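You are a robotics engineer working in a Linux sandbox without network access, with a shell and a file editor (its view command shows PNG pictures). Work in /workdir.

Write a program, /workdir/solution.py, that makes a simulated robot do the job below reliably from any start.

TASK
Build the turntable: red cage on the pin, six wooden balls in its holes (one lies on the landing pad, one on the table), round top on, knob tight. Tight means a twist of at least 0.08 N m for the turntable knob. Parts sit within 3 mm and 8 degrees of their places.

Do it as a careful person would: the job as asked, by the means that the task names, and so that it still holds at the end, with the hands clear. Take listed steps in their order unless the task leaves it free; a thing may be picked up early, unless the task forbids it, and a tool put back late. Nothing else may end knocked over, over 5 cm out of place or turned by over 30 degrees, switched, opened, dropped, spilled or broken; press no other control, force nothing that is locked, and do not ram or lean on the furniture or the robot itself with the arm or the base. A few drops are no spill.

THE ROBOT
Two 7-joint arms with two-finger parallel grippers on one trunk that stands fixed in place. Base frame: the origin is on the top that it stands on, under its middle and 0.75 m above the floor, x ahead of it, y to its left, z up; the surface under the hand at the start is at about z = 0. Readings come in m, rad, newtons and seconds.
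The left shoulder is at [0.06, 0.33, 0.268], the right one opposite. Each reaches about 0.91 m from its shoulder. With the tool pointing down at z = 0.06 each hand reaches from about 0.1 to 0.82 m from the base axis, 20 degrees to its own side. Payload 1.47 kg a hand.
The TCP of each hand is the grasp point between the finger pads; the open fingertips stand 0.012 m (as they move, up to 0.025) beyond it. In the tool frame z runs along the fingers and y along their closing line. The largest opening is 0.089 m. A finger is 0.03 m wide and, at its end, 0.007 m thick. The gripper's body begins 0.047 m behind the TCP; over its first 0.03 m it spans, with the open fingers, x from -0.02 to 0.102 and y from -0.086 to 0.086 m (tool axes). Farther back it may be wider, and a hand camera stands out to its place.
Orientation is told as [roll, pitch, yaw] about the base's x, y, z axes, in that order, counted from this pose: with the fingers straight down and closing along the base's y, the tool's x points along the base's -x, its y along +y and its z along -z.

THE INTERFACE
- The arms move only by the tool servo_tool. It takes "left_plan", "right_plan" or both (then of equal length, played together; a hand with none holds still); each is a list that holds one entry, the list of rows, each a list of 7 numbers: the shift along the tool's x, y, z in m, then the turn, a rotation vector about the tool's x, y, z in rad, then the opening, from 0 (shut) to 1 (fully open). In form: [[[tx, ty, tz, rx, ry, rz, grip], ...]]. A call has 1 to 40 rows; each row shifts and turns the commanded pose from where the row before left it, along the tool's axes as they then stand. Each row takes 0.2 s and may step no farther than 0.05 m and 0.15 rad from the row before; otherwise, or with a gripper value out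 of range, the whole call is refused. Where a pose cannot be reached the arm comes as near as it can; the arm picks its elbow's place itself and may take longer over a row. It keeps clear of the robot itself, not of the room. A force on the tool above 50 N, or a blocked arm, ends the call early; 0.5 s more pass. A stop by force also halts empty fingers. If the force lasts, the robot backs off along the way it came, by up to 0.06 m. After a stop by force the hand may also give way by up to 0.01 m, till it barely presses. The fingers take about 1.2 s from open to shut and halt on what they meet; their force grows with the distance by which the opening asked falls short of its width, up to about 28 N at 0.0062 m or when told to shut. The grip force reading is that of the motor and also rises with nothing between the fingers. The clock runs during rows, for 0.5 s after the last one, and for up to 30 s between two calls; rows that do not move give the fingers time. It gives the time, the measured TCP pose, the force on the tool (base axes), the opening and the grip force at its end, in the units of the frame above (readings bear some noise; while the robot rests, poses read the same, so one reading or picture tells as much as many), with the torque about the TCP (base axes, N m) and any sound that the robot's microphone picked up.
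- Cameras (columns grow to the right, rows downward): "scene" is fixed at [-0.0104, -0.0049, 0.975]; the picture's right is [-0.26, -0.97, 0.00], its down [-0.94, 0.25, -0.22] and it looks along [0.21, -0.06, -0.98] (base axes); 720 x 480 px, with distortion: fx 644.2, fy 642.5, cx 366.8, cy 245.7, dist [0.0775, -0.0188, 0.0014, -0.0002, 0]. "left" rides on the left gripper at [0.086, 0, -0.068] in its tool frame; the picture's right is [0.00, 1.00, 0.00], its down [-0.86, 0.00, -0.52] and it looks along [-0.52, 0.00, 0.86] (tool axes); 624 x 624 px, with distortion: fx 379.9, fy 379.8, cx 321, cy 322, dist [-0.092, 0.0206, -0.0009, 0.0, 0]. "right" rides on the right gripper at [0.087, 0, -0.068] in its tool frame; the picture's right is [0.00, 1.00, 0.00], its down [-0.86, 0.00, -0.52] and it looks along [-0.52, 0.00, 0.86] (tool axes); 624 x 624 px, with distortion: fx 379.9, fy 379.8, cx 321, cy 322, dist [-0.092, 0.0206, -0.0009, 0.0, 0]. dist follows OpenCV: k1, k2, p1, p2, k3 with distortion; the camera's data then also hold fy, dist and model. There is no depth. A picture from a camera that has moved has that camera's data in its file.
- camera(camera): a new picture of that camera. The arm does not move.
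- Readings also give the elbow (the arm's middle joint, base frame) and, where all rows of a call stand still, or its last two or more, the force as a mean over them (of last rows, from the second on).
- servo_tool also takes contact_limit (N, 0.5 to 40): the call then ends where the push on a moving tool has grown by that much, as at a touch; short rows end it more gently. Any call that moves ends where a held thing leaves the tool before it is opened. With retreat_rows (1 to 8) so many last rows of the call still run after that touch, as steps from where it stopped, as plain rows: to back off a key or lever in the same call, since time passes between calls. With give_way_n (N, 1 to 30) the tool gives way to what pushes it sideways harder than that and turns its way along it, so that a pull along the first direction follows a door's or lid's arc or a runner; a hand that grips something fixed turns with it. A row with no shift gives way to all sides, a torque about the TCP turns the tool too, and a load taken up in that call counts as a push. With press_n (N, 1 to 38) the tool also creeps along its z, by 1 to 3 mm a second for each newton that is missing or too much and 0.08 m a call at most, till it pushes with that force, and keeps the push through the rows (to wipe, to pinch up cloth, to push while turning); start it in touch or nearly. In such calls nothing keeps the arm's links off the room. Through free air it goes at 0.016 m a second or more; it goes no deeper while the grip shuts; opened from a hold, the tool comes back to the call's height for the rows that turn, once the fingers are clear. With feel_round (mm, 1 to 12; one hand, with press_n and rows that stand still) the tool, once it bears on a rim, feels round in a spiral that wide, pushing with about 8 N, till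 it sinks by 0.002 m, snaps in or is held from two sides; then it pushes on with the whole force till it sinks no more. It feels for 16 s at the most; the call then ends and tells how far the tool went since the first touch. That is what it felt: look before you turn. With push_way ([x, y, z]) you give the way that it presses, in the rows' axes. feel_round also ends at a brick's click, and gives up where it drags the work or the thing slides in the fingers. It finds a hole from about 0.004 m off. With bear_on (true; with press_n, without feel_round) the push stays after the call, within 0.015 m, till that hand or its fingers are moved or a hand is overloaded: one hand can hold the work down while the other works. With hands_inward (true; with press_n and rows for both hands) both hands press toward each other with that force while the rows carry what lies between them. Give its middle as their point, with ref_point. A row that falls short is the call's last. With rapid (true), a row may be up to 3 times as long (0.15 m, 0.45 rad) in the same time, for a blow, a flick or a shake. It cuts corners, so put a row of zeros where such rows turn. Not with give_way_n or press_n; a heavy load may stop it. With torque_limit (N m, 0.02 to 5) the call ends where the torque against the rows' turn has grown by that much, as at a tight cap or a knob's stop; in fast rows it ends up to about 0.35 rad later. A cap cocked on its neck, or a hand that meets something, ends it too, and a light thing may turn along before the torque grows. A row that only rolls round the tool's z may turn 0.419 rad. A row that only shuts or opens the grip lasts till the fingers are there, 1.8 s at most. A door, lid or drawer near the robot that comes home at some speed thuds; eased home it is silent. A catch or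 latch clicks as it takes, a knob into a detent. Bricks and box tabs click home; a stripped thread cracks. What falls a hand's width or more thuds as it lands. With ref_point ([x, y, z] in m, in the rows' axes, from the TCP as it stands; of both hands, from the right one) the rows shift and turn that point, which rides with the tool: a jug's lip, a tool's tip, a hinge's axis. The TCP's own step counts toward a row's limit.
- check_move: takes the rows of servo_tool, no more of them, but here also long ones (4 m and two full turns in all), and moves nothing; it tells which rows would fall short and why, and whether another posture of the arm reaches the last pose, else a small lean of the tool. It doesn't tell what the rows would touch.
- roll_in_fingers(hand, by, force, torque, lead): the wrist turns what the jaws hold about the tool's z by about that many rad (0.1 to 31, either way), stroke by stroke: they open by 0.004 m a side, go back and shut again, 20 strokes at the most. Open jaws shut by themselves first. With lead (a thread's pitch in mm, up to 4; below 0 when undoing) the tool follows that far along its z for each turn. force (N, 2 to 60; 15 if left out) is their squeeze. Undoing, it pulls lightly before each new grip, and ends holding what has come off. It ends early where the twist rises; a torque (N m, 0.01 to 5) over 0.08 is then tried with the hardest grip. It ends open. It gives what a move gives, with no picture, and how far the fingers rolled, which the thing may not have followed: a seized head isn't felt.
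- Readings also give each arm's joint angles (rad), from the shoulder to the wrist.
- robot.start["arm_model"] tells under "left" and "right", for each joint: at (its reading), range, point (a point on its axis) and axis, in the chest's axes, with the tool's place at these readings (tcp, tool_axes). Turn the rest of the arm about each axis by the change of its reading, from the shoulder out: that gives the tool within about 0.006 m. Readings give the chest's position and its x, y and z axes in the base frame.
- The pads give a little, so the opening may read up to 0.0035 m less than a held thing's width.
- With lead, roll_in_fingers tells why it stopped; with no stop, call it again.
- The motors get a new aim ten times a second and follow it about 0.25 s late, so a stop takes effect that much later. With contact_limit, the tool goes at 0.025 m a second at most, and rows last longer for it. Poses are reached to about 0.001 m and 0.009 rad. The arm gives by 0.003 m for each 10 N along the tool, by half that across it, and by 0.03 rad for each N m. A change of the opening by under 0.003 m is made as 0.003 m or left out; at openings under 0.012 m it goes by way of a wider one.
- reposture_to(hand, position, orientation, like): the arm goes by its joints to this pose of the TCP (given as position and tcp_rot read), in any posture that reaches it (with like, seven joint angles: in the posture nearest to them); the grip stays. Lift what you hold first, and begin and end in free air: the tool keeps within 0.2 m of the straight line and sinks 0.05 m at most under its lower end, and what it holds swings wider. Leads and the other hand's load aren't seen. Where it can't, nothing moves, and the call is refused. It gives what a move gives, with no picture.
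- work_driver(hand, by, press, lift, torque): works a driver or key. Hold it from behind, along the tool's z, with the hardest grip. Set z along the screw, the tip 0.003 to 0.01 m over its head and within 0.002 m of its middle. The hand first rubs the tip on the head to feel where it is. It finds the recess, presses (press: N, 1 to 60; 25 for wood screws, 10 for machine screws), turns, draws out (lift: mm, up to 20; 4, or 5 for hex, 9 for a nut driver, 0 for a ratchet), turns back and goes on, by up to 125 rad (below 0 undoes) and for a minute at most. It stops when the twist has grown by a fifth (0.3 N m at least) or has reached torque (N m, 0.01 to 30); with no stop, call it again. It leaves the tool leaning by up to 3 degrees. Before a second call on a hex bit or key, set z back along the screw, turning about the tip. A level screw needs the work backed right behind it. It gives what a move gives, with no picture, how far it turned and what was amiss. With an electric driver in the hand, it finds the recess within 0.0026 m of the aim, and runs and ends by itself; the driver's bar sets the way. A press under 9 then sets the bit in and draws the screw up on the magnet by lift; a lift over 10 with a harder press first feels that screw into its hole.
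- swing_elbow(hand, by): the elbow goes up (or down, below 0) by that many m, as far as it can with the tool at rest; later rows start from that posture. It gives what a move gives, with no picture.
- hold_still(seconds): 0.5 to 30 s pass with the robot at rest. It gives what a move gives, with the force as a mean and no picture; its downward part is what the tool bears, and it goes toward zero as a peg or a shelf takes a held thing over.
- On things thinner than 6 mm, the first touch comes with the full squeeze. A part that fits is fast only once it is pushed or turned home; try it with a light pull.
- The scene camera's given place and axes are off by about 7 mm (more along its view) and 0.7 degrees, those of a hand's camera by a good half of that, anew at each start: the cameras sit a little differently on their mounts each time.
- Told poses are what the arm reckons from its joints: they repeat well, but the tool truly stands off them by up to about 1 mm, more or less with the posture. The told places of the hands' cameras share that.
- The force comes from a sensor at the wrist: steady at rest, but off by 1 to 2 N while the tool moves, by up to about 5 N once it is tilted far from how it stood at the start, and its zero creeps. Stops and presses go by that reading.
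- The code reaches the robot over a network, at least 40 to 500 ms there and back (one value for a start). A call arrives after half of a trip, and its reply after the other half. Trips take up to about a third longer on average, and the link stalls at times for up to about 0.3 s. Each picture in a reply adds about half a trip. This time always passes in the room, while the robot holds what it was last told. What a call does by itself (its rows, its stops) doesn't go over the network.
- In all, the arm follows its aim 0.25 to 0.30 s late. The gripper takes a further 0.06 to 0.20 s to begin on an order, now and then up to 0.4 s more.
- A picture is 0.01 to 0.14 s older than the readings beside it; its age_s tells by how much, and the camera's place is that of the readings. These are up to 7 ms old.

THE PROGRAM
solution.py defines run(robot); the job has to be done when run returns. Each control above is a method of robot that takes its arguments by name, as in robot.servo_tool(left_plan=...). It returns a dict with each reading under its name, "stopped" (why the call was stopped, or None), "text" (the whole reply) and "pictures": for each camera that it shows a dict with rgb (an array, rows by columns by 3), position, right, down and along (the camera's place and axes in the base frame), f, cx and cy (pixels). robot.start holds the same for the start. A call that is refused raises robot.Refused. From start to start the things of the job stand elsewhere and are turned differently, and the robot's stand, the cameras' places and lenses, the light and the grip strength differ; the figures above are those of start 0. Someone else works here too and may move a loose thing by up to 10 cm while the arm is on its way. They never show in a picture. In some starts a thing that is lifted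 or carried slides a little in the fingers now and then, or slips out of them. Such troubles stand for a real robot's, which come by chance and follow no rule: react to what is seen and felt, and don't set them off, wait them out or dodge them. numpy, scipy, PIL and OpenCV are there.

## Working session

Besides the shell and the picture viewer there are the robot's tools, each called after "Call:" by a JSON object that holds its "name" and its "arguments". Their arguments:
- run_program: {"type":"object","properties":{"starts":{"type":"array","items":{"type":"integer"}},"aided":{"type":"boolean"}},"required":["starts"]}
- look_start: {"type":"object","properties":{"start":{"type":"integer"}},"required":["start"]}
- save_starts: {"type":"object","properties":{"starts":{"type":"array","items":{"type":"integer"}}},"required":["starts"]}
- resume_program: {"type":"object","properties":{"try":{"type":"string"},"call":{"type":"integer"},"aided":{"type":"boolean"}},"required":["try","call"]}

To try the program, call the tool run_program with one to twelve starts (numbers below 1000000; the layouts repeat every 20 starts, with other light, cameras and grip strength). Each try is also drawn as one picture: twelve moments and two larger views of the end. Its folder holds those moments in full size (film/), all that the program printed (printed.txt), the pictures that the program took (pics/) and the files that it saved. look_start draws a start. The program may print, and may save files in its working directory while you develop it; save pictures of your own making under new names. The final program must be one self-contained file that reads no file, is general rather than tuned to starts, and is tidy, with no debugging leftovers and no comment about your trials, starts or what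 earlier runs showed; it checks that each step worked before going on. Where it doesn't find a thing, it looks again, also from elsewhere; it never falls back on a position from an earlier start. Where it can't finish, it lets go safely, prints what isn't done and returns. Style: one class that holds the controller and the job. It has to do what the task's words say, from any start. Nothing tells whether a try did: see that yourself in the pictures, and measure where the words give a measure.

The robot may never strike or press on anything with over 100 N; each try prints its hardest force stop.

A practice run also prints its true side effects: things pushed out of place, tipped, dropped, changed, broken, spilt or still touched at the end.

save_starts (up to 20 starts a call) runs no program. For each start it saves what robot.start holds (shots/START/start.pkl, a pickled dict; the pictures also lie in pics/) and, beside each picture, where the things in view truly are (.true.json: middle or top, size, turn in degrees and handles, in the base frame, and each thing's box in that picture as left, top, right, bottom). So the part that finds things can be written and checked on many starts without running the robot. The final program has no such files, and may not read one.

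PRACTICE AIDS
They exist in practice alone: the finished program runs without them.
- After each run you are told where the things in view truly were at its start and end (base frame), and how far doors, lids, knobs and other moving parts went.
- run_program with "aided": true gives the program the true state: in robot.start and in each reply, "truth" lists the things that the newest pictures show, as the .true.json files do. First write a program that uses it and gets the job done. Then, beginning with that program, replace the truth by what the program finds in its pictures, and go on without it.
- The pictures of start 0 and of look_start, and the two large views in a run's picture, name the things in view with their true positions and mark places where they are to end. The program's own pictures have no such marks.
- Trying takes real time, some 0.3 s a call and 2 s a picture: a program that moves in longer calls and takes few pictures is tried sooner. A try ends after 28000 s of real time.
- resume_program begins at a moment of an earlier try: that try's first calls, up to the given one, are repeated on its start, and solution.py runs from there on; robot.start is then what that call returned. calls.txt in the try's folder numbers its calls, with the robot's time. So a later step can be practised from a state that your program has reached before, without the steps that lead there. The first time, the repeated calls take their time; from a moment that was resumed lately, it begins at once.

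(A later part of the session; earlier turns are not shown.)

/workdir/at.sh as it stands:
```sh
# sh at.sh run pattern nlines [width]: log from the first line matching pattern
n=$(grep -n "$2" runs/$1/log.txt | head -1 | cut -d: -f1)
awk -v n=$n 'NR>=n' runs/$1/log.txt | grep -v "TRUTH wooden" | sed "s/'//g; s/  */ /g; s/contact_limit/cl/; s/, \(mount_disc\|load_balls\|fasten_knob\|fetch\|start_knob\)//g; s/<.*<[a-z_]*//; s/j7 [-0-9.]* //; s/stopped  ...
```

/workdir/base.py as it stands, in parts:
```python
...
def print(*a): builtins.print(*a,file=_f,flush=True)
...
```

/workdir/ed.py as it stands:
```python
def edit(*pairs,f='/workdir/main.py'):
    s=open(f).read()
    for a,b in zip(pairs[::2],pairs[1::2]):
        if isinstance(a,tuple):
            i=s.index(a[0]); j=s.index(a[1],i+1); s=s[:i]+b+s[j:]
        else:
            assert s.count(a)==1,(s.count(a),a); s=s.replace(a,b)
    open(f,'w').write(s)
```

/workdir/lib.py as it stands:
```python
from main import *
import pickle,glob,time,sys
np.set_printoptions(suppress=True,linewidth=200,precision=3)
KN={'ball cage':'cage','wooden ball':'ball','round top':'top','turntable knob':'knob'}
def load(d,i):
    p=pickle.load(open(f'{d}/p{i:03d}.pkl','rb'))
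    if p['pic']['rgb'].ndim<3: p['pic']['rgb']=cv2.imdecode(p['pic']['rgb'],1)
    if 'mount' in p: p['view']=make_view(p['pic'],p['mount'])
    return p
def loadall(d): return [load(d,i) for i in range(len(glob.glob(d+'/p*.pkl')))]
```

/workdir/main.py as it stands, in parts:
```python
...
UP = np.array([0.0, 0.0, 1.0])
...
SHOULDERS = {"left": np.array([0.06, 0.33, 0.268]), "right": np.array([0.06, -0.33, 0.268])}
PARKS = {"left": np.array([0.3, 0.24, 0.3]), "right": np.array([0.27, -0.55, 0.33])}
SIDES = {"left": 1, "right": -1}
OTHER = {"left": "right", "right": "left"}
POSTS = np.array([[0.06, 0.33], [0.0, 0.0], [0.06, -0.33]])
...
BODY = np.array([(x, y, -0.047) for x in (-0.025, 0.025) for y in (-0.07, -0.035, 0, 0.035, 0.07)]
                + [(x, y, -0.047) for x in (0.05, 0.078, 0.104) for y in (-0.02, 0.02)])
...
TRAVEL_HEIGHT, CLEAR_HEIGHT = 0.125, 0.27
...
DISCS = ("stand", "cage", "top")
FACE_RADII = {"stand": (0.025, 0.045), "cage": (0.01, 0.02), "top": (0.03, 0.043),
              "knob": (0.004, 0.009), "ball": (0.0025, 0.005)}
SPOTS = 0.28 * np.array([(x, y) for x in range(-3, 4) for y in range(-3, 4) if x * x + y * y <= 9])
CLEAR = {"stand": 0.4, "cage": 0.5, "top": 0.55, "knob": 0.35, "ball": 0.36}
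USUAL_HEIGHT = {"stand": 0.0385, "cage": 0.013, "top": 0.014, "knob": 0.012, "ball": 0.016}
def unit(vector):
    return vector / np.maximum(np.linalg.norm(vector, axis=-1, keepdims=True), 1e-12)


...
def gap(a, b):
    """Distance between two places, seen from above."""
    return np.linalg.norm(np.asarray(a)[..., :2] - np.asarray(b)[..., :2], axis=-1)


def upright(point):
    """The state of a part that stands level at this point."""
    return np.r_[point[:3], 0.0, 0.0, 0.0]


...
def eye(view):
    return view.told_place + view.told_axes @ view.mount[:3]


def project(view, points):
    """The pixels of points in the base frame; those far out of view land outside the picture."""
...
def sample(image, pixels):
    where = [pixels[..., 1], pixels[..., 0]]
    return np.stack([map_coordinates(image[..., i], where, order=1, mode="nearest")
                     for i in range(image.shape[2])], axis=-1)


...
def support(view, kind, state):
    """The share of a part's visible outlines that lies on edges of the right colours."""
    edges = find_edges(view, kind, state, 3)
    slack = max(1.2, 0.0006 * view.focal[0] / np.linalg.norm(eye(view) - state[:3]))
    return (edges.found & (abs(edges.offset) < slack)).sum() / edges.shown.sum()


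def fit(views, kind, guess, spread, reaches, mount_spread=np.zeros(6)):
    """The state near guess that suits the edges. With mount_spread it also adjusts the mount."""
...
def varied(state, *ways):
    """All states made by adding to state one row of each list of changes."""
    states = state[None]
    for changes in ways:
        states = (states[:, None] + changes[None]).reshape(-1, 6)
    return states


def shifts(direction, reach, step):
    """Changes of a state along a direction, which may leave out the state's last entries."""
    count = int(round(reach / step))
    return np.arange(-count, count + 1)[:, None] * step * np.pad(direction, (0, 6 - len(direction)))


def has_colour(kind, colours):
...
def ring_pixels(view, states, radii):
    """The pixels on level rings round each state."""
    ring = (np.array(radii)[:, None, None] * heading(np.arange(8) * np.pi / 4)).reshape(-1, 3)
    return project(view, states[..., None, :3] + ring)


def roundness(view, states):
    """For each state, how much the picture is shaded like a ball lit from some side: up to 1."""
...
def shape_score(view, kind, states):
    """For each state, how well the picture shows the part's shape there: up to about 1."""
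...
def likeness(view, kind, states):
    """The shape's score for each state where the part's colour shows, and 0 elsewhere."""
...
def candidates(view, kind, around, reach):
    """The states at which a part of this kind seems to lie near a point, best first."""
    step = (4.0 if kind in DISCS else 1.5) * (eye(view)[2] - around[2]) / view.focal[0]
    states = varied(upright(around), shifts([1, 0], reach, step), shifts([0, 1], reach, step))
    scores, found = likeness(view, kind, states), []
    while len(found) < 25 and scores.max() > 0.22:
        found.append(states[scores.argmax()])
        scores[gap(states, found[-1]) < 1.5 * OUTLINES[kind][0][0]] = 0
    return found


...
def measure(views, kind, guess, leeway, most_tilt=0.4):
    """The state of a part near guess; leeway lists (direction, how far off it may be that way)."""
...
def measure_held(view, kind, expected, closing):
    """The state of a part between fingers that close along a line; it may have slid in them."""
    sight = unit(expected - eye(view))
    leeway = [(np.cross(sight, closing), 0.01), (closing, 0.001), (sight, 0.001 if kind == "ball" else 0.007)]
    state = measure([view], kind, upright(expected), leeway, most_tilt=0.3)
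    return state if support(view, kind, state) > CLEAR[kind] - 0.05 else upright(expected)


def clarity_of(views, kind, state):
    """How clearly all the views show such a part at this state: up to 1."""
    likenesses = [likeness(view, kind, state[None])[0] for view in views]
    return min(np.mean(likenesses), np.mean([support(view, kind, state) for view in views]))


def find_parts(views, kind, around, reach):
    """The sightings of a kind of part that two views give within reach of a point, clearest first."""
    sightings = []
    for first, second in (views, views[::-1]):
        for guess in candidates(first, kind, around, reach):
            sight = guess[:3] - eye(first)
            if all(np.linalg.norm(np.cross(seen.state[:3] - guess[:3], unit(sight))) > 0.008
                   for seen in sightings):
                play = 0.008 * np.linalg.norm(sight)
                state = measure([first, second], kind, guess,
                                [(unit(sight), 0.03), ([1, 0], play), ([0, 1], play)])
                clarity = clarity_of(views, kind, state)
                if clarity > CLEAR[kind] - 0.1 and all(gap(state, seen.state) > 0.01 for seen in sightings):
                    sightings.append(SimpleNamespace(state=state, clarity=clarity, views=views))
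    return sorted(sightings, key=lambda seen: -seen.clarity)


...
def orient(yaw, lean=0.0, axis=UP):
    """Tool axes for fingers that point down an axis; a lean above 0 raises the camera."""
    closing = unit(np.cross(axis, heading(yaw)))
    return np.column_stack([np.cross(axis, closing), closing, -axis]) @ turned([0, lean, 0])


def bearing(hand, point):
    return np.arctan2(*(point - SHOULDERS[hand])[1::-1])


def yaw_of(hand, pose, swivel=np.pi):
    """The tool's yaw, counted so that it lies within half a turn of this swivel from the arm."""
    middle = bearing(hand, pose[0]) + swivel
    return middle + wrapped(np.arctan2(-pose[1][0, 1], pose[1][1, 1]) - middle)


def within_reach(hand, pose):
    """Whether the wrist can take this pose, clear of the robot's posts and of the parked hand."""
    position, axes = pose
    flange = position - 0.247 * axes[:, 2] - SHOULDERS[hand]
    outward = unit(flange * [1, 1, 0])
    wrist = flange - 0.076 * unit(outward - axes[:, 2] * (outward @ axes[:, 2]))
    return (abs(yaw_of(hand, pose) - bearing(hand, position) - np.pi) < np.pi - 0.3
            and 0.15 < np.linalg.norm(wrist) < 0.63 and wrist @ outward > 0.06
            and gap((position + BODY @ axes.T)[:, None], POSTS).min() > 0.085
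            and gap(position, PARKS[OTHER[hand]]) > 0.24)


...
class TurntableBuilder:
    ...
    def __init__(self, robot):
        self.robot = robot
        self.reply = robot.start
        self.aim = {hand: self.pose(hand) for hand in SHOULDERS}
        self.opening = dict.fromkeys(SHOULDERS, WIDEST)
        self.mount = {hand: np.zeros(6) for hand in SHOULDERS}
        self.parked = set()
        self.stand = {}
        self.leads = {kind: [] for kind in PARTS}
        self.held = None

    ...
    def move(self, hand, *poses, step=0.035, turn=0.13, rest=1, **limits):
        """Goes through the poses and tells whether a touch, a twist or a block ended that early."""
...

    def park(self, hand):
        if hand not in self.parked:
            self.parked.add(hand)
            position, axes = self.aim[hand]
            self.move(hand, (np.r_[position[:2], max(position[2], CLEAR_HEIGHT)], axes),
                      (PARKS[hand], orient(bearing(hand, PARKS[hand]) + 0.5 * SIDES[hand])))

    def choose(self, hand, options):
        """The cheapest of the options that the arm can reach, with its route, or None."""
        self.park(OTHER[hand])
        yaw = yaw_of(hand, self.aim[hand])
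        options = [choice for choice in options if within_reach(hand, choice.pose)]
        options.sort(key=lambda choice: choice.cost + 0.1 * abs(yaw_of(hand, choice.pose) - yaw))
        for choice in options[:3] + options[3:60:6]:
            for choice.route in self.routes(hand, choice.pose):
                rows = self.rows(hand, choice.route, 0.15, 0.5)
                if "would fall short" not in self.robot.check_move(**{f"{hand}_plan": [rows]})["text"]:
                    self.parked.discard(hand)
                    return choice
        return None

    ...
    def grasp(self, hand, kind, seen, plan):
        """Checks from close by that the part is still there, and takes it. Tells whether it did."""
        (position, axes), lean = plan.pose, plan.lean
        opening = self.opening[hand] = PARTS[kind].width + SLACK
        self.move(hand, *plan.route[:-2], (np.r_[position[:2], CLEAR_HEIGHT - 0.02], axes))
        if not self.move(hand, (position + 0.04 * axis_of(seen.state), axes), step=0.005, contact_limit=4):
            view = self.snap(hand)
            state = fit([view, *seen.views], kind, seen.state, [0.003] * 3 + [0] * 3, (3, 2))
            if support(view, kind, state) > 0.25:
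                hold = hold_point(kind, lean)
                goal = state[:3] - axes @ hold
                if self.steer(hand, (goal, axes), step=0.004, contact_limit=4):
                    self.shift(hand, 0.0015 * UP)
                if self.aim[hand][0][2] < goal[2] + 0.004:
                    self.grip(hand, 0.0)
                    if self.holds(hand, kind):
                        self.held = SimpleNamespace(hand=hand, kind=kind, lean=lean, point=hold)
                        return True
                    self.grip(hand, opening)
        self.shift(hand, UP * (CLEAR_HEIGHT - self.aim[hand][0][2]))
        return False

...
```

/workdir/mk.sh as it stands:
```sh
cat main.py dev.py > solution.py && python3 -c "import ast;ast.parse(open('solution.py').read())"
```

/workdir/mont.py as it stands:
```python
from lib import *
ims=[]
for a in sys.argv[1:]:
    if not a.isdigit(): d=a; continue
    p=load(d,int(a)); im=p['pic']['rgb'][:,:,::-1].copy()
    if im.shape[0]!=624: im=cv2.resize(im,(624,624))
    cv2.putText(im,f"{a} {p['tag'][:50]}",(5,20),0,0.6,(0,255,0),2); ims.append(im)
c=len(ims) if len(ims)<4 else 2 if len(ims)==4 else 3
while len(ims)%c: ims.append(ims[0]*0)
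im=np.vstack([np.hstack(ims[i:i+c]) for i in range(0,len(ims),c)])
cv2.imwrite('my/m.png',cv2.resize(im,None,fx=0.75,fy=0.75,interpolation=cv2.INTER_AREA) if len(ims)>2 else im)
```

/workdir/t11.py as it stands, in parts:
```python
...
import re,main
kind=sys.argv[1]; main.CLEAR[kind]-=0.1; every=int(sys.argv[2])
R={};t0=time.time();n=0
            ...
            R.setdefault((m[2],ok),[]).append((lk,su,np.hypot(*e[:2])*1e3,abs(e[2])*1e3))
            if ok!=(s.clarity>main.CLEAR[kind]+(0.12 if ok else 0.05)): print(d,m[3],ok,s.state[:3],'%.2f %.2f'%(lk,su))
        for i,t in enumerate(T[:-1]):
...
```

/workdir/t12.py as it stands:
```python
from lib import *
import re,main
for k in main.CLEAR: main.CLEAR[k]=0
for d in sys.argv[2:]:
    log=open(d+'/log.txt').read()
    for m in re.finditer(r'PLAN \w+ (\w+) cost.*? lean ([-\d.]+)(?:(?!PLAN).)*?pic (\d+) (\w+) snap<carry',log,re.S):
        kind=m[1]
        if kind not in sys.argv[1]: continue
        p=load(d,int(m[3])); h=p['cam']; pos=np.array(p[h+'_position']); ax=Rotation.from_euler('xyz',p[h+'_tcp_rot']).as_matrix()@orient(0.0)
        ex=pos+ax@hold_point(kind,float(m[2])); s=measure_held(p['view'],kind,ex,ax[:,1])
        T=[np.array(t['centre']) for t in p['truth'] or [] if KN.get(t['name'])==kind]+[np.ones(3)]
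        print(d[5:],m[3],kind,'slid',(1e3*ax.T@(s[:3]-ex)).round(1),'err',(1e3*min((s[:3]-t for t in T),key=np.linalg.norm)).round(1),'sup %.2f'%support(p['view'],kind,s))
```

```bash
cd /workdir && python3 - <<'EOF'
from ed import edit
edit(('    def park(self, hand):','    def choose('),'''    def park(self, hand):
        """Takes a hand out of the way: up and away from the other arm, then to its own side."""
        for away in (0.04, 0.15):
            position, axes = self.aim[hand]
            if gap(position, PARKS[hand]) > 0.01:
                clear = position[:2] + away * unit((position - SHOULDERS[OTHER[hand]])[:2])
                self.move(hand, (np.r_[clear, max(position[2], CLEAR_HEIGHT)], axes),
                          (PARKS[hand], orient(bearing(hand, PARKS[hand]) + 0.5 * SIDES[hand])))

''',
'                    self.parked.discard(hand)\n','','        self.parked = set()\n','',
'''    return (abs(yaw_of(hand, pose) - bearing''','''    body = position + BODY @ axes.T
    return (abs(yaw_of(hand, pose) - bearing''',
'''            and gap((position + BODY @ axes.T)[:, None], POSTS).min() > 0.085
''','''            and gap(body[:, None], POSTS).min() > 0.085
            and np.linalg.norm(body - SHOULDERS[OTHER[hand]], axis=-1).min() > 0.125
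''',
('    state = measure([view], kind, upright(expected)','def clarity_of('),'''    states = [upright(expected)] + [measure([view], kind, upright(expected), leeway, tilt) for tilt in (0, 0.3)]
    _, level, tilted = (support(view, kind, state) for state in states)
    return states[np.argmax([0.3, level, tilted - 0.1])]


''',
'''            state = fit([view, *seen.views], kind, seen.state, [0.003] * 3 + [0] * 3, (3, 2))
''','''            state = measure([view, *seen.views], kind, seen.state,
                            [(UP, 0.007), ([1, 0], 0.002), ([0, 1], 0.002)], most_tilt=0.0)
''',
'scores.max() > 0.22:','scores.max() > 0.5 * CLEAR[kind]:',
'clarity > CLEAR[kind] - 0.1 and','clarity > 0.72 * CLEAR[kind] and',
)
edit("main.CLEAR[kind]-=0.1;","main.CLEAR[kind]=float(sys.argv.pop(2));","r'SPOT '+kind+r' \\[(.*?)\\] ([\\d.]+) pics","r'SPOT (?:ball|knob) \\[(.*?)\\] (0.3\\d) pics","if ok!=(s.clarity>main.CLEAR[kind]+(0.12 if ok else 0.05))","if ok!=(s.clarity>main.CLEAR[kind])",f='/workdir/t11.py')
EOF
export OMP_NUM_THREADS=1; python3 t12.py top,cage runs/015* | grep -v "start100 6[89]" > my/a.txt & python3 t11.py knob 0.2 1 runs/015* > my/b.txt; wait; cat my/a.txt my/b.txt
```

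```text
015_start100 15 cage slid [-0.4  0.2  0.3] err [ 0.6 -0.1 -0.3] sup 0.68
015_start100 67 top slid [0.3 0.2 0.3] err [-0.7  0.3 -2.8] sup 0.88
015_start102 15 cage slid [-0.9 -0.7  0.8] err [ 0.3 -0.6  1.2] sup 0.66
015_start102 63 top slid [-0.5  0.   0.1] err [ 0.  -0.6 -2.3] sup 0.86
015_start109 15 cage slid [-0.1  0.5  0.9] err [0.3 0.9 0.8] sup 0.65
015_start109 66 top slid [0.3 0.2 0.3] err [-0.1 -0.2 -3.5] sup 0.90
015_start117 15 cage slid [0.5 0.9 0.8] err [ 1.   0.4 -0.2] sup 0.56
015_start119 15 cage slid [ 0.4 -0.   1.2] err [-0.4 -0.  -0.3] sup 0.65
015_start119 63 top slid [-0.3 -0.4  0.9] err [ 0.7  0.5 -3.4] sup 0.82
MISS runs/015_start100 20 [ 0.319 -0.09   0.012]
MISS runs/015_start100 28 [ 0.319 -0.09   0.012]
MISS runs/015_start100 34 [ 0.319 -0.09   0.012]
MISS runs/015_start100 54 [ 0.319 -0.09   0.012]
runs/015_start109 28 True [ 0.385 -0.033  0.012] 0.15 0.42
s per pair 1.7739699125289916
('0.32', True) 29 like [0.15 0.25 0.47 0.58 0.67] sup [0.42 0.5  0.74 0.89 0.97] xy [1.29 1.86 2.46] z [0.74 1.66 3.2 ]
('0.38', True) 10 like [0.27 0.28 0.43 0.52 0.59] sup [0.53 0.59 0.75 0.79 0.84] xy [1.61 2.66 3.49] z [1.72 2.51 3.11]
```

```bash
cd /workdir && sed -i 's/"knob": 0.35, "ball"/"knob": 0.22, "ball"/' main.py && python3 - <<'EOF'
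from lib import *
ims=[]
for i in (20,21,28,29,54,55):
    p=load('runs/015_start100',i); v=p['view']; s=upright([0.319,-0.09,0.012]); u=project(v,s[:3]).astype(int)
    face=sample(v.rgb,ring_pixels(v,s,FACE_RADII['knob'])); ar=sample(v.rgb,ring_pixels(v,s,[0.022]))
    near=varied(s,shifts([1,0],0.002,0.0005),shifts([0,1],0.002,0.0005))
    print(i,np.median(face,0),has_colour('knob',face).mean(),ar.sum(-1).round(),shape_score(v,'knob',near).max().round(2),likeness(v,'knob',near).max().round(2))
    ims.append(cv2.resize(np.clip(p['pic']['rgb'][u[1]-40:u[1]+40,u[0]-40:u[0]+40,::-1]*2.0,0,255).astype(np.uint8),(160,160)))
cv2.imwrite('my/m.png',np.hstack(ims))
EOF
```

```text
20 [48.531 44.453 41.427] 1.0 [135.  95. 236. 284. 264. 117. 108. 112.] 0.4 0.0
21 [46.579 42.686 39.497] 1.0 [149. 110. 271. 296. 281. 127. 112. 124.] 0.45 0.14
28 [42.535 39.06  35.627] 1.0 [145.  99. 238. 280. 259. 111. 110. 112.] 0.41 0.28
29 [39.658 36.586 34.18 ] 1.0 [160.  97. 246. 276. 254. 110. 116. 112.] 0.3 0.3
54 [53.51  49.297 45.525] 1.0 [131. 112. 249. 304. 291. 131. 119. 128.] 0.43 0.0
55 [41.607 38.486 35.326] 1.0 [133. 105. 248. 278. 269. 117. 117. 113.] 0.43 0.0
```

View /workdir/my/m.png

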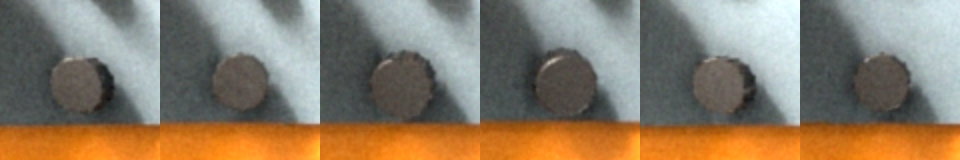

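```bash
cd /workdir && python3 - <<'EOF'
from ed import edit
edit(('        around = sample(view.rgb, ring_pixels(view, states[fits], [0.022]))','    fits[fits] = coloured'),
'''        around = sample(view.rgb, ring_pixels(view, states[fits], [0.022]))
        around /= face.mean(-2, keepdims=True) + 1
        coloured &= ((around.mean(-1) > 1.15) | (around[..., 2] > 1.15 * around[..., 0])).mean(-1) > 0.4
''')
EOF
sh mk.sh; export OMP_NUM_THREADS=1; python3 t11.py knob 0.22 1 runs/015*0? > my/a.txt & python3 t11.py knob 0.22 3 runs/014*1? > my/b.txt; wait; cat my/a.txt my/b.txt
```

```text
s per pair 2.222948242636288
('0.32', True) 21 like [0.24 0.28 0.38 0.53 0.56] sup [0.41 0.44 0.56 0.83 0.88] xy [1.42 1.96 2.48] z [0.98 2.6  3.37]
('0.38', True) 9 like [0.27 0.28 0.32 0.43 0.44] sup [0.45 0.5  0.61 0.75 0.77] xy [1.79 2.75 3.49] z [1.75 2.58 3.11]
runs/014_start17 20 False [0.144 0.096 0.001] 0.23 0.35
runs/014_start17 112 False [0.304 0.206 0.033] 0.24 0.36
runs/014_start17 112 False [-0.117  0.018  0.035] 0.24 0.38
MISS runs/014_start17 140 [ 0.26  -0.064  0.012]
runs/014_start19 130 True [ 0.287 -0.12   0.015] 0.19 0.42
s per pair 1.9115788368951707
('0.32', False) 5 like [0.16 0.16 0.17 0.18 0.18] sup [0.23 0.26 0.33 0.36 0.36]
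('0.32', True) 19 like [0.38 0.44 0.58 0.64 0.66] sup [0.57 0.61 0.8  0.94 0.96] xy [0.59 1.41 1.85] z [1.18 2.3  2.39]
('0.38', False) 8 like [0.16 0.16 0.22 0.24 0.24] sup [0.22 0.23 0.35 0.37 0.38]
('0.38', True) 11 like [0.19 0.26 0.54 0.57 0.64] sup [0.42 0.47 0.81 0.92 1.  ] xy [0.86 3.19 3.2 ] z [1.59 2.5  3.41]
```

Call:
{"name": "run_program", "arguments": {"starts": [120,137,107,118], "aided": true}}

```text
start 120: the program ran to its end; ended at 562 s after 358 calls; force stops 0; side effects: none; picture: runs/016_start120/film.png
truly, at the start (base frame, m): ball cage middle [0.26, 0.048, 0.013], turned -78.0 degrees; wooden ball middle [0.212, -0.042, 0.014], turned -90.0 degrees; wooden ball middle [0.212, -0.086, 0.014], turned -90.0 degrees; wooden ball middle [0.26, -0.042, 0.014], turned 90.0 degrees; wooden ball middle [0.26, -0.086, 0.014], turned 90.0 degrees; wooden ball middle [0.445, -0.073, 0.028], turned -92.0 degrees; wooden ball middle [0.274, 0.158, 0.01], turned 93.0 degrees; round top middle [0.193, -0.379, 0.015], turned 178.0 degrees; turntable knob middle [0.319, -0.09, 0.012], turned -23.0 degrees; cardboard ball run middle [0.52, -0.303, 0.105], turned -92.0 degrees; right arrow key middle [0.396, 0.202, 0.104], slid to -0.0 (shut 0.0, open 0.002); down arrow key middle [0.384, 0.219, 0.104], slid to -0.0 (shut 0.0, open 0.002); right shift key middle [0.408, 0.225, 0.104], slid to -0.0 (shut 0.0, open 0.002); up arrow key middle [0.373, 0.236, 0.104], slid to -0.0 (shut 0.0, open 0.002); enter key middle [0.429, 0.235, 0.104], slid to -0.0 (shut 0.0, open 0.002); slash key middle [0.39, 0.251, 0.104], slid to -0.0 (shut 0.0, open 0.002)
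truly, at the end (base frame, m): ball cage middle [0.26, -0.19, 0.047], turned -58.0 degrees; wooden ball middle [0.212, -0.042, 0.014], turned -90.0 degrees; wooden ball middle [0.241, -0.16, 0.048], turned -98.0 degrees; wooden ball middle [0.277, -0.159, 0.048], turned 154.0 degrees; wooden ball middle [0.243, -0.221, 0.048], turned 151.0 degrees; wooden ball middle [0.295, -0.19, 0.048], turned -91.0 degrees; wooden ball middle [0.226, -0.191, 0.048], turned 102.0 degrees; round top middle [0.193, -0.379, 0.015], turned 178.0 degrees; turntable knob middle [0.319, -0.09, 0.012], turned -23.0 degrees; left arrow key middle [0.361, 0.253, 0.104], slid to -0.0 (shut 0.0, open 0.002); space key middle [0.325, 0.305, 0.104], slid to -0.0 (shut 0.0, open 0.002); up arrow key middle [0.373, 0.236, 0.104], slid to -0.0 (shut 0.0, open 0.002); M key middle [0.361, 0.292, 0.104], slid to -0.0 (shut 0.0, open 0.002); comma key middle [0.371, 0.278, 0.104], slid to -0.0 (shut 0.0, open 0.002); N key middle [0.352, 0.306, 0.104], slid to -0.0 (shut 0.0, open 0.002); full stop key middle [0.38, 0.265, 0.104], slid to -0.0 (shut 0.0, open 0.002)
truly, parts that move: right arrow key slides from 0 (shut) to 2 (open) mm: -0 at the start, -0 to -0 on the way, -0 at the end; down arrow key slides from 0 (shut) to 2 (open) mm: -0 at the start, -0 to -0 on the way, -0 at the end; right shift key slides from 0 (shut) to 2 (open) mm: -0 at the start, -0 to -0 on the way, -0 at the end; up arrow key slides from 0 (shut) to 2 (open) mm: -0 at the start, -0 to -0 on the way, -0 at the end; enter key slides from 0 (shut) to 2 (open) mm: -0 at the start, -0 to -0 on the way, -0 at the end; slash key slides from 0 (shut) to 2 (open) mm: -0 at the start, -0 to -0 on the way, -0 at the end; left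 arrow key slides from 0 (shut) to 2 (open) mm: -0 at the start, -0 to -0 on the way, -0 at the end; space key slides from 0 (shut) to 2 (open) mm: -0 at the start, -0 to -0 on the way, -0 at the end
Not done: six balls in the cage, top on, knob tight (no loose ball could be found and grasped).

start 137: the program ran to its end; ended at 920 s after 412 calls; force stops 0; side effects: none; picture: runs/016_start137/film.png
truly, at the start (base frame, m): ball cage middle [0.21, 0.048, 0.013], turned -78.0 degrees; wooden ball middle [0.162, -0.042, 0.014], turned -90.0 degrees; wooden ball middle [0.162, -0.086, 0.014], turned -90.0 degrees; wooden ball middle [0.21, -0.042, 0.014], turned 90.0 degrees; wooden ball middle [0.21, -0.086, 0.014], turned 90.0 degrees; wooden ball middle [0.39, -0.037, 0.028], turned -89.0 degrees; wooden ball middle [0.21, 0.173, 0.01], turned 121.0 degrees; round top middle [0.197, -0.379, 0.018], turned 39.0 degrees; turntable knob middle [0.26, -0.064, 0.012], turned -90.0 degrees; right arrow key middle [0.346, 0.202, 0.104], slid to -0.0 (shut 0.0, open 0.002); right shift key middle [0.358, 0.225, 0.104], slid to -0.0 (shut 0.0, open 0.002); down arrow key middle [0.334, 0.219, 0.104], slid to -0.0 (shut 0.0, open 0.002); black banana plug middle [0.493, 0.208, 0.114], turned -55.0 degrees; enter key middle [0.379, 0.235, 0.104], slid to -0.0 (shut 0.0, open 0.002); backslash key middle [0.401, 0.243, 0.104], slid to -0.0 (shut 0.0, open 0.002); up arrow key middle [0.323, 0.236, 0.104], slid to -0.0 (shut 0.0, open 0.002)
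truly, at the end (base frame, m): ball cage middle [0.21, -0.192, 0.047], turned -89.0 degrees; round top middle [0.21, -0.192, 0.066], turned 88.0 degrees; turntable knob middle [0.21, -0.191, 0.084], turned 50.0 degrees; left arrow key middle [0.311, 0.253, 0.104], slid to -0.0 (shut 0.0, open 0.002); up arrow key middle [0.323, 0.236, 0.104], slid to -0.0 (shut 0.0, open 0.002); down arrow key middle [0.334, 0.219, 0.104], slid to -0.0 (shut 0.0, open 0.002); right arrow key middle [0.346, 0.202, 0.104], slid to -0.0 (shut 0.0, open 0.002); space key middle [0.275, 0.305, 0.104], slid to -0.0 (shut 0.0, open 0.002); carrying handle middle [0.277, 0.242, 0.043], turned to 0.0 degrees (shut 0.0, open 90.0); case computer middle [0.421, 0.343, 0.057], turned -55.0 degrees; blue ball middle [0.208, -0.595, 0.019], turned 90.0 degrees; green ball middle [0.189, -0.587, 0.019], turned 90.0 degrees; red ball middle [0.2, -0.613, 0.019], turned 90.0 degrees; yellow ball middle [0.182, -0.605, 0.019], turned -90.0 degrees; ball dish middle [0.195, -0.6, 0.018], turned -90.0 degrees; craft stick middle [0.145, -0.5, 0.001], turned -78.0 degrees
truly, parts that move: right arrow key slides from 0 (shut) to 2 (open) mm: -0 at the start, -0 to -0 on the way, -0 at the end; right shift key slides from 0 (shut) to 2 (open) mm: -0 at the start, -0 to -0 on the way, -0 at the end; down arrow key slides from 0 (shut) to 2 (open) mm: -0 at the start, -0 to -0 on the way, -0 at the end; enter key slides from 0 (shut) to 2 (open) mm: -0 at the start, -0 to -0 on the way, -0 at the end; backslash key slides from 0 (shut) to 2 (open) mm: -0 at the start, -0 to -0 on the way, -0 at the end; up arrow key slides from 0 (shut) to 2 (open) mm: -0 at the start, -0 to -0 on the way, -0 at the end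; left arrow key slides from 0 (shut) to 2 (open) mm: -0 at the start, -0 to -0 on the way, -0 at the end; full stop key slides from 0 (shut) to 2 (open) mm: -0 at the start, -0 to -0 on the way, -0 at the end
The turntable is built.

start 107: the program ran to its end; ended at 869 s after 388 calls; force stops 0; side effects: none; picture: runs/016_start107/film.png
truly, at the start (base frame, m): ball cage middle [0.26, 0.048, 0.013], turned -78.0 degrees; wooden ball middle [0.212, -0.042, 0.014], turned -90.0 degrees; wooden ball middle [0.212, -0.086, 0.014], turned -90.0 degrees; wooden ball middle [0.26, -0.042, 0.014], turned 90.0 degrees; wooden ball middle [0.26, -0.086, 0.014], turned 90.0 degrees; wooden ball middle [0.424, 0.007, 0.028], turned -90.0 degrees; wooden ball middle [0.266, 0.179, 0.01], turned 58.0 degrees; round top middle [0.196, -0.405, 0.015], turned -112.0 degrees; turntable knob middle [0.335, -0.073, 0.012], turned 165.0 degrees; right arrow key middle [0.396, 0.202, 0.104], slid to -0.0 (shut 0.0, open 0.002); right shift key middle [0.408, 0.225, 0.104], slid to -0.0 (shut 0.0, open 0.002); enter key middle [0.429, 0.235, 0.104], slid to -0.0 (shut 0.0, open 0.002); down arrow key middle [0.384, 0.219, 0.104], slid to -0.0 (shut 0.0, open 0.002); backslash key middle [0.451, 0.243, 0.104], slid to -0.0 (shut 0.0, open 0.002); black banana plug middle [0.543, 0.208, 0.114], turned -55.0 degrees; up arrow key middle [0.373, 0.236, 0.104], slid to -0.0 (shut 0.0, open 0.002)
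truly, at the end (base frame, m): round top middle [0.259, -0.191, 0.066], turned -23.0 degrees; turntable knob middle [0.26, -0.191, 0.084], turned 25.0 degrees; left arrow key middle [0.361, 0.253, 0.104], slid to -0.0 (shut 0.0, open 0.002); space key middle [0.325, 0.305, 0.104], slid to -0.0 (shut 0.0, open 0.002); up arrow key middle [0.373, 0.236, 0.104], slid to -0.0 (shut 0.0, open 0.002); comma key middle [0.371, 0.278, 0.104], slid to -0.0 (shut 0.0, open 0.002); full stop key middle [0.38, 0.265, 0.104], slid to -0.0 (shut 0.0, open 0.002); down arrow key middle [0.384, 0.219, 0.104], slid to -0.0 (shut 0.0, open 0.002); B key middle [0.342, 0.319, 0.104], slid to -0.0 (shut 0.0, open 0.002); slash key middle [0.39, 0.251, 0.104], slid to -0.0 (shut 0.0, open 0.002); V key middle [0.333, 0.333, 0.104], slid to -0.0 (shut 0.0, open 0.002); right arrow key middle [0.396, 0.202, 0.104], slid to -0.0 (shut 0.0, open 0.002); L key middle [0.394, 0.284, 0.104], slid to -0.0 (shut 0.0, open 0.002); H key middle [0.365, 0.325, 0.104], slid to -0.0 (shut 0.0, open 0.002); semicolon key middle [0.404, 0.271, 0.104], slid to -0.0 (shut 0.0, open 0.002); right shift key middle [0.408, 0.225, 0.104], slid to -0.0 (shut 0.0, open 0.002)
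truly, parts that move: right arrow key slides from 0 (shut) to 2 (open) mm: -0 at the start, -0 to -0 on the way, -0 at the end; right shift key slides from 0 (shut) to 2 (open) mm: -0 at the start, -0 to -0 on the way, -0 at the end; enter key slides from 0 (shut) to 2 (open) mm: -0 at the start, -0 to -0 on the way, -0 at the end; down arrow key slides from 0 (shut) to 2 (open) mm: -0 at the start, -0 to -0 on the way, -0 at the end; backslash key slides from 0 (shut) to 2 (open) mm: -0 at the start, -0 to -0 on the way, -0 at the end; up arrow key slides from 0 (shut) to 2 (open) mm: -0 at the start, -0 to -0 on the way, -0 at the end; left arrow key slides from 0 (shut) to 2 (open) mm: -0 at the start, -0 to -0 on the way, -0 at the end; space key slides from 0 (shut) to 2 (open) mm: -0 at the start, -0 to -0 on the way, -0 at the end
The turntable is built.

start 118: the program ran to its end; ended at 881 s after 364 calls; force stops 0; side effects: none; picture: runs/016_start118/film.png
truly, at the start (base frame, m): ball cage middle [0.26, 0.048, 0.013], turned -78.0 degrees; wooden ball middle [0.212, -0.042, 0.014], turned -90.0 degrees; wooden ball middle [0.212, -0.086, 0.014], turned -90.0 degrees; wooden ball middle [0.26, -0.042, 0.014], turned 90.0 degrees; wooden ball middle [0.26, -0.086, 0.014], turned 90.0 degrees; wooden ball middle [0.427, -0.049, 0.028], turned -89.0 degrees; wooden ball middle [0.299, 0.147, 0.01], turned 72.0 degrees; round top middle [0.242, -0.379, 0.018], turned -153.0 degrees; turntable knob middle [0.31, -0.064, 0.012], turned -90.0 degrees; right arrow key middle [0.396, 0.202, 0.104], slid to -0.0 (shut 0.0, open 0.002); down arrow key middle [0.384, 0.219, 0.104], slid to -0.0 (shut 0.0, open 0.002); right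 shift key middle [0.408, 0.225, 0.104], slid to -0.0 (shut 0.0, open 0.002); up arrow key middle [0.373, 0.236, 0.104], slid to -0.0 (shut 0.0, open 0.002); enter key middle [0.429, 0.235, 0.104], slid to -0.0 (shut 0.0, open 0.002); slash key middle [0.39, 0.251, 0.104], slid to -0.0 (shut 0.0, open 0.002); cardboard ball run middle [0.513, -0.274, 0.105], turned -89.0 degrees
truly, at the end (base frame, m): round top middle [0.26, -0.19, 0.066], turned -113.0 degrees; turntable knob middle [0.261, -0.19, 0.084], turned 139.0 degrees; left arrow key middle [0.361, 0.253, 0.104], slid to -0.0 (shut 0.0, open 0.002); space key middle [0.325, 0.305, 0.104], slid to -0.0 (shut 0.0, open 0.002); up arrow key middle [0.373, 0.236, 0.104], slid to -0.0 (shut 0.0, open 0.002); M key middle [0.361, 0.292, 0.104], slid to -0.0 (shut 0.0, open 0.002); comma key middle [0.371, 0.278, 0.104], slid to -0.0 (shut 0.0, open 0.002); N key middle [0.352, 0.306, 0.104], slid to -0.0 (shut 0.0, open 0.002); full stop key middle [0.38, 0.265, 0.104], slid to -0.0 (shut 0.0, open 0.002); down arrow key middle [0.384, 0.219, 0.104], slid to -0.0 (shut 0.0, open 0.002); B key middle [0.342, 0.319, 0.104], slid to -0.0 (shut 0.0, open 0.002); slash key middle [0.39, 0.251, 0.104], slid to -0.0 (shut 0.0, open 0.002); V key middle [0.333, 0.333, 0.104], slid to -0.0 (shut 0.0, open 0.002); K key middle [0.385, 0.298, 0.104], slid to -0.0 (shut 0.0, open 0.002); right arrow key middle [0.396, 0.202, 0.104], slid to -0.0 (shut 0.0, open 0.002); J key middle [0.375, 0.312, 0.104], slid to -0.0 (shut 0.0, open 0.002)
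truly, parts that move: right arrow key slides from 0 (shut) to 2 (open) mm: -0 at the start, -0 to -0 on the way, -0 at the end; down arrow key slides from 0 (shut) to 2 (open) mm: -0 at the start, -0 to -0 on the way, -0 at the end; right shift key slides from 0 (shut) to 2 (open) mm: -0 at the start, -0 to -0 on the way, -0 at the end; up arrow key slides from 0 (shut) to 2 (open) mm: -0 at the start, -0 to -0 on the way, -0 at the end; enter key slides from 0 (shut) to 2 (open) mm: -0 at the start, -0 to -0 on the way, -0 at the end; slash key slides from 0 (shut) to 2 (open) mm: -0 at the start, -0 to -0 on the way, -0 at the end; left arrow key slides from 0 (shut) to 2 (open) mm: -0 at the start, -0 to -0 on the way, -0 at the end; space key slides from 0 (shut) to 2 (open) mm: -0 at the start, -0 to -0 on the way, -0 at the end
The turntable is built.
```

```bash
cd /workdir; python3 sm.py runs/016*; grep "SEEN ball 0.3. \[ 0.21[0-9]* *-0.04" runs/016_start120/log.txt | sed 's/  */ /g' | cut -c1-90 | head -5; grep "SPOT ball \[0.33" runs/016_start120/log.txt
```

```text
016_start107 SCc+. . Bb+. b+. b+. b+. b+. b+. Tt NOGRASP@252 t+(push)(feel). Kk+. .  | cf 1 cpu 64 pics 79 calls 388 | The turntable is built.
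016_start118 SCc+. . Bb+. b+. b+. b+. b+. b+. Tt+. Kk+. .  | cf 0 cpu 58 pics 76 calls 364 | The turntable is built.
016_start120 SCc+. . Bb+. b+. b+~. b+. bbBb+. bBbBbBBBBBBbBBBBbBB | cf 0 cpu 105 pics 98 calls 358 | Not done: six balls in the cage, top on, knob tight (no loose ball could be found and grasped).
016_start137 SCc+. . Bb+. b+. b+. b+. b+. b+~. Tt+. Kk NOGRASP@309 kk+. .  | cf 22 cpu 62 pics 81 calls 411 | The turntable is built.
 SEEN ball 0.38 [ 0.2124 -0.0412 0.0122 0. 0. 0. ] 0.38 err [ 0.4 0.8 -1.8] tilt 101
 SEEN ball 0.32 [ 0.2134 -0.042 0.0142 0. 0. 0. ] 0.34 err [1.4 0. 0.2] tilt 101
 SEEN ball 0.32 [ 0.2122 -0.0419 0.0149 0. 0. 0. ] 0.33 err [0.2 0.1 0.9] tilt 101
 SEEN ball 0.32 [ 0.2123 -0.0422 0.0198 0. 0. 0. ] 0.27 err [ 0.3 -0.2 5.8] tilt 101
 SEEN ball 0.38 [ 0.2123 -0.041 0.0129 0. 0. 0. ] 0.38 err [ 0.3 1. -1.1] tilt 101
   SPOT ball [0.3315 0.0089 0.016 ] 0.38 pics 20 21
   SPOT ball [0.3315 0.0089 0.016 ] 0.38 pics 50 51
   SPOT ball [0.3319 0.0093 0.016 ] 0.38 pics 62 63
   SPOT ball [0.3319 0.0093 0.016 ] 0.38 pics 80 81
```

```bash
cd /workdir && cat > crop.py <<'EOF'
from lib import *
def crops(items,size=200,half=24):
    ims=[]
    for d,i,kind,pt in items:
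        p=load(d,i); v=p['view']; s=upright(pt); u=project(v,s[:3]).astype(int); h=int(half*0.33/np.linalg.norm(eye(v)-s[:3])*(3 if kind in DISCS else 1))
        near=varied(s,shifts([1,0],0.002,0.0005),shifts([0,1],0.002,0.0005)); b=near[shape_score(v,kind,near).argmax()]
        face=sample(v.rgb,ring_pixels(v,b,FACE_RADII[kind]))
        print(i,np.median(face,0).round(),'col %.2f shape %.2f round %.2f sup %.2f'%(has_colour(kind,face).mean(),shape_score(v,kind,b[None])[0],roundness(v,b[None])[0],support(v,kind,b)))
        im=np.pad(p['pic']['rgb'],((300,300),(300,300),(0,0))); u+=300
        ims.append(cv2.resize(im[u[1]-h:u[1]+h,u[0]-h:u[0]+h,::-1],(size,size),interpolation=cv2.INTER_CUBIC))
    cv2.imwrite('my/m.png',np.hstack(ims))
EOF
grep -B4 "SEEN ball 0.32 \[ 0.21[0-9]* *-0.04" runs/016_start120/log.txt | grep SPOT | head -3;  sh at.sh 016_start107 "PLAN right top" 7 140; sh at.sh 016_start107 "SPOT top \[ 0.19" 2; sh at.sh 016_start137 "PLAN left knob" 7 140
```

```text
   SPOT ball [ 0.2604 -0.0404  0.0169] 0.32 pics 40 41
   SPOT ball [ 0.2124 -0.0412  0.0122] 0.32 pics 46 47
   SPOT ball [ 0.2123 -0.041   0.0129] 0.32 pics 60 61
 PLAN right top cost 4.14 yaw 0.17 lean 0.42
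#249 t=470.3 r [0.1973 -0.4077 0.2498] [0.014 0.307 0.178] F [0.0 -0.7 0.0] Tz -0.03 w 0.0499 0.0 [grasp] 
#250 t=478.3 r [0.1946 -0.4085 0.0832] [0.018 0.307 0.18] F [0.0 -0.9 -0.2] Tz -0.03 w 0.0499 0.2 [grasp] {cl: 4} 
#251 pic 62 right snap
#252 t=481.4 r [0.195 -0.4083 0.2694] [0.016 0.307 0.176] F [0.2 -0.8 -0.4] Tz -0.03 w 0.0499 0.1 [grasp] 
 GRASP top False
#254 t=491.3 r [0.2586 -0.393 0.2492] [0.002 0.229 -1.199] F [-0.2 -0.4 -0.7] Tz 0.0 w 0.0889 0.1 [look spot sightings] 
 SPOT top [ 0.1975 -0.4074 0.0128] 0.32 pics 60 61
 SEEN top 0.32 [ 0.1967 -0.4068 0.0135 -0.1073 -0.0339 0. ] 0.85 err [ 0.4 -1.9 1.5] tilt 6
 PLAN left knob cost 0.36 yaw 0.17 lean 0.00
#303 t=598.6 l [0.2579 -0.0643 0.2493] [-0.002 -0.003 0.176] F [0.0 -0.7 -0.1] Tz -0.01 w 0.042 0.1 [grasp] 
#304 t=607.0 l [0.2584 -0.0639 0.0728] [0.0 -0.003 0.178] F [0.0 -0.2 -0.2] Tz -0.01 w 0.042 0.1 [grasp] {cl: 4} 
#305 pic 70 left snap
#306 t=610.9 l [0.2589 -0.0654 0.034] [-0.002 -0.003 0.176] F [-0.5 -0.4 -0.4] Tz -0.02 w 0.042 0.1 [steer grasp] {cl: 4} 
#307 t=612.7 l [0.2588 -0.0653 0.0339] [0.0 -0.003 0.178] F [-0.4 -0.8 -0.5] Tz -0.01 w 0.0 22.7 [grip grasp] 
#308 t=614.7 l [0.2588 -0.0653 0.0339] [0.0 -0.003 0.176] F [-0.3 -0.7 -0.3] Tz -0.01 w 0.0412 0.0 [grip grasp] 
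```

```bash
cd /workdir && grep "TRUTH turntable knob\|SEEN knob" runs/016_start137/log.txt | cut -c1-110; grep "TRUTH round top" runs/016_start107/log.txt; python3 mont.py runs/016_start107 62 runs/016_start137 70 runs/016_start137 71; cp my/m.png my/m1.png; python3 -c "
from crop import *
crops([('runs/016_start120',i,'ball',[0.212,-0.042,0.014]) for i in (20,21,46,47,60,61,80)])
a=cv2.imread('my/m1.png'); b=cv2.imread('my/m.png'); cv2.imwrite('my/m.png',np.vstack([a[:,:1400],b]))"
```

```text
      TRUTH turntable knob [0.26, -0.064, 0.012] -90.0 0
     SEEN knob 0.38 [ 0.2604 -0.0646  0.0128  0.      0.      0.    ] 0.48 err [ 0.4 -0.6  0.8] tilt 0
     SEEN knob 0.32 [ 0.259  -0.065   0.0119  0.      0.      0.    ] 0.34 err [-1.  -1.  -0.1] tilt 0
      TRUTH turntable knob [0.251, -0.01, 0.012] -89.0 0
     SEEN knob 0.32 [ 0.2499 -0.0113  0.0127  0.      0.      0.    ] 0.39 err [-1.1 -1.3  0.7] tilt 0
     SEEN knob 0.32 [ 0.2512 -0.0105  0.0122  0.      0.      0.    ] 0.35 err [ 0.2 -0.5  0.2] tilt 0
      TRUTH turntable knob [0.209, -0.192, 0.107] 51.0 0
      TRUTH turntable knob [0.21, -0.191, 0.089] 164.0 0
     SEEN knob 0.2 [ 0.2102 -0.1918  0.0885  0.      0.      0.    ] 0.65 err [ 0.2 -0.8 -0.5] tilt 0
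      TRUTH turntable knob [0.21, -0.191, 0.084] 50.0 0
     SEEN knob 0.2 [ 0.21   -0.1927  0.0829  0.      0.      0.    ] 0.61 err [ 0.  -1.7 -1.1] tilt 0
      TRUTH round top [0.196, -0.405, 0.015] -112.0 6
      TRUTH round top [0.262, -0.194, 0.109] -23.0 0
      TRUTH round top [0.261, -0.191, 0.066] -22.0 0
20 [165. 141. 105.] col 1.00 shape 0.51 round 0.75 sup 0.85
21 [236. 212. 166.] col 1.00 shape 0.38 round 0.67 sup 0.73
46 [245. 226. 179.] col 1.00 shape 0.31 round 0.64 sup 0.71
47 [255. 254. 235.] col 1.00 shape 0.23 round 0.53 sup 0.54
60 [240. 218. 171.] col 1.00 shape 0.32 round 0.67 sup 0.65
61 [255. 254. 248.] col 1.00 shape 0.23 round 0.48 sup 0.56
80 [216. 190. 146.] col 1.00 shape 0.40 round 0.73 sup 0.75
```

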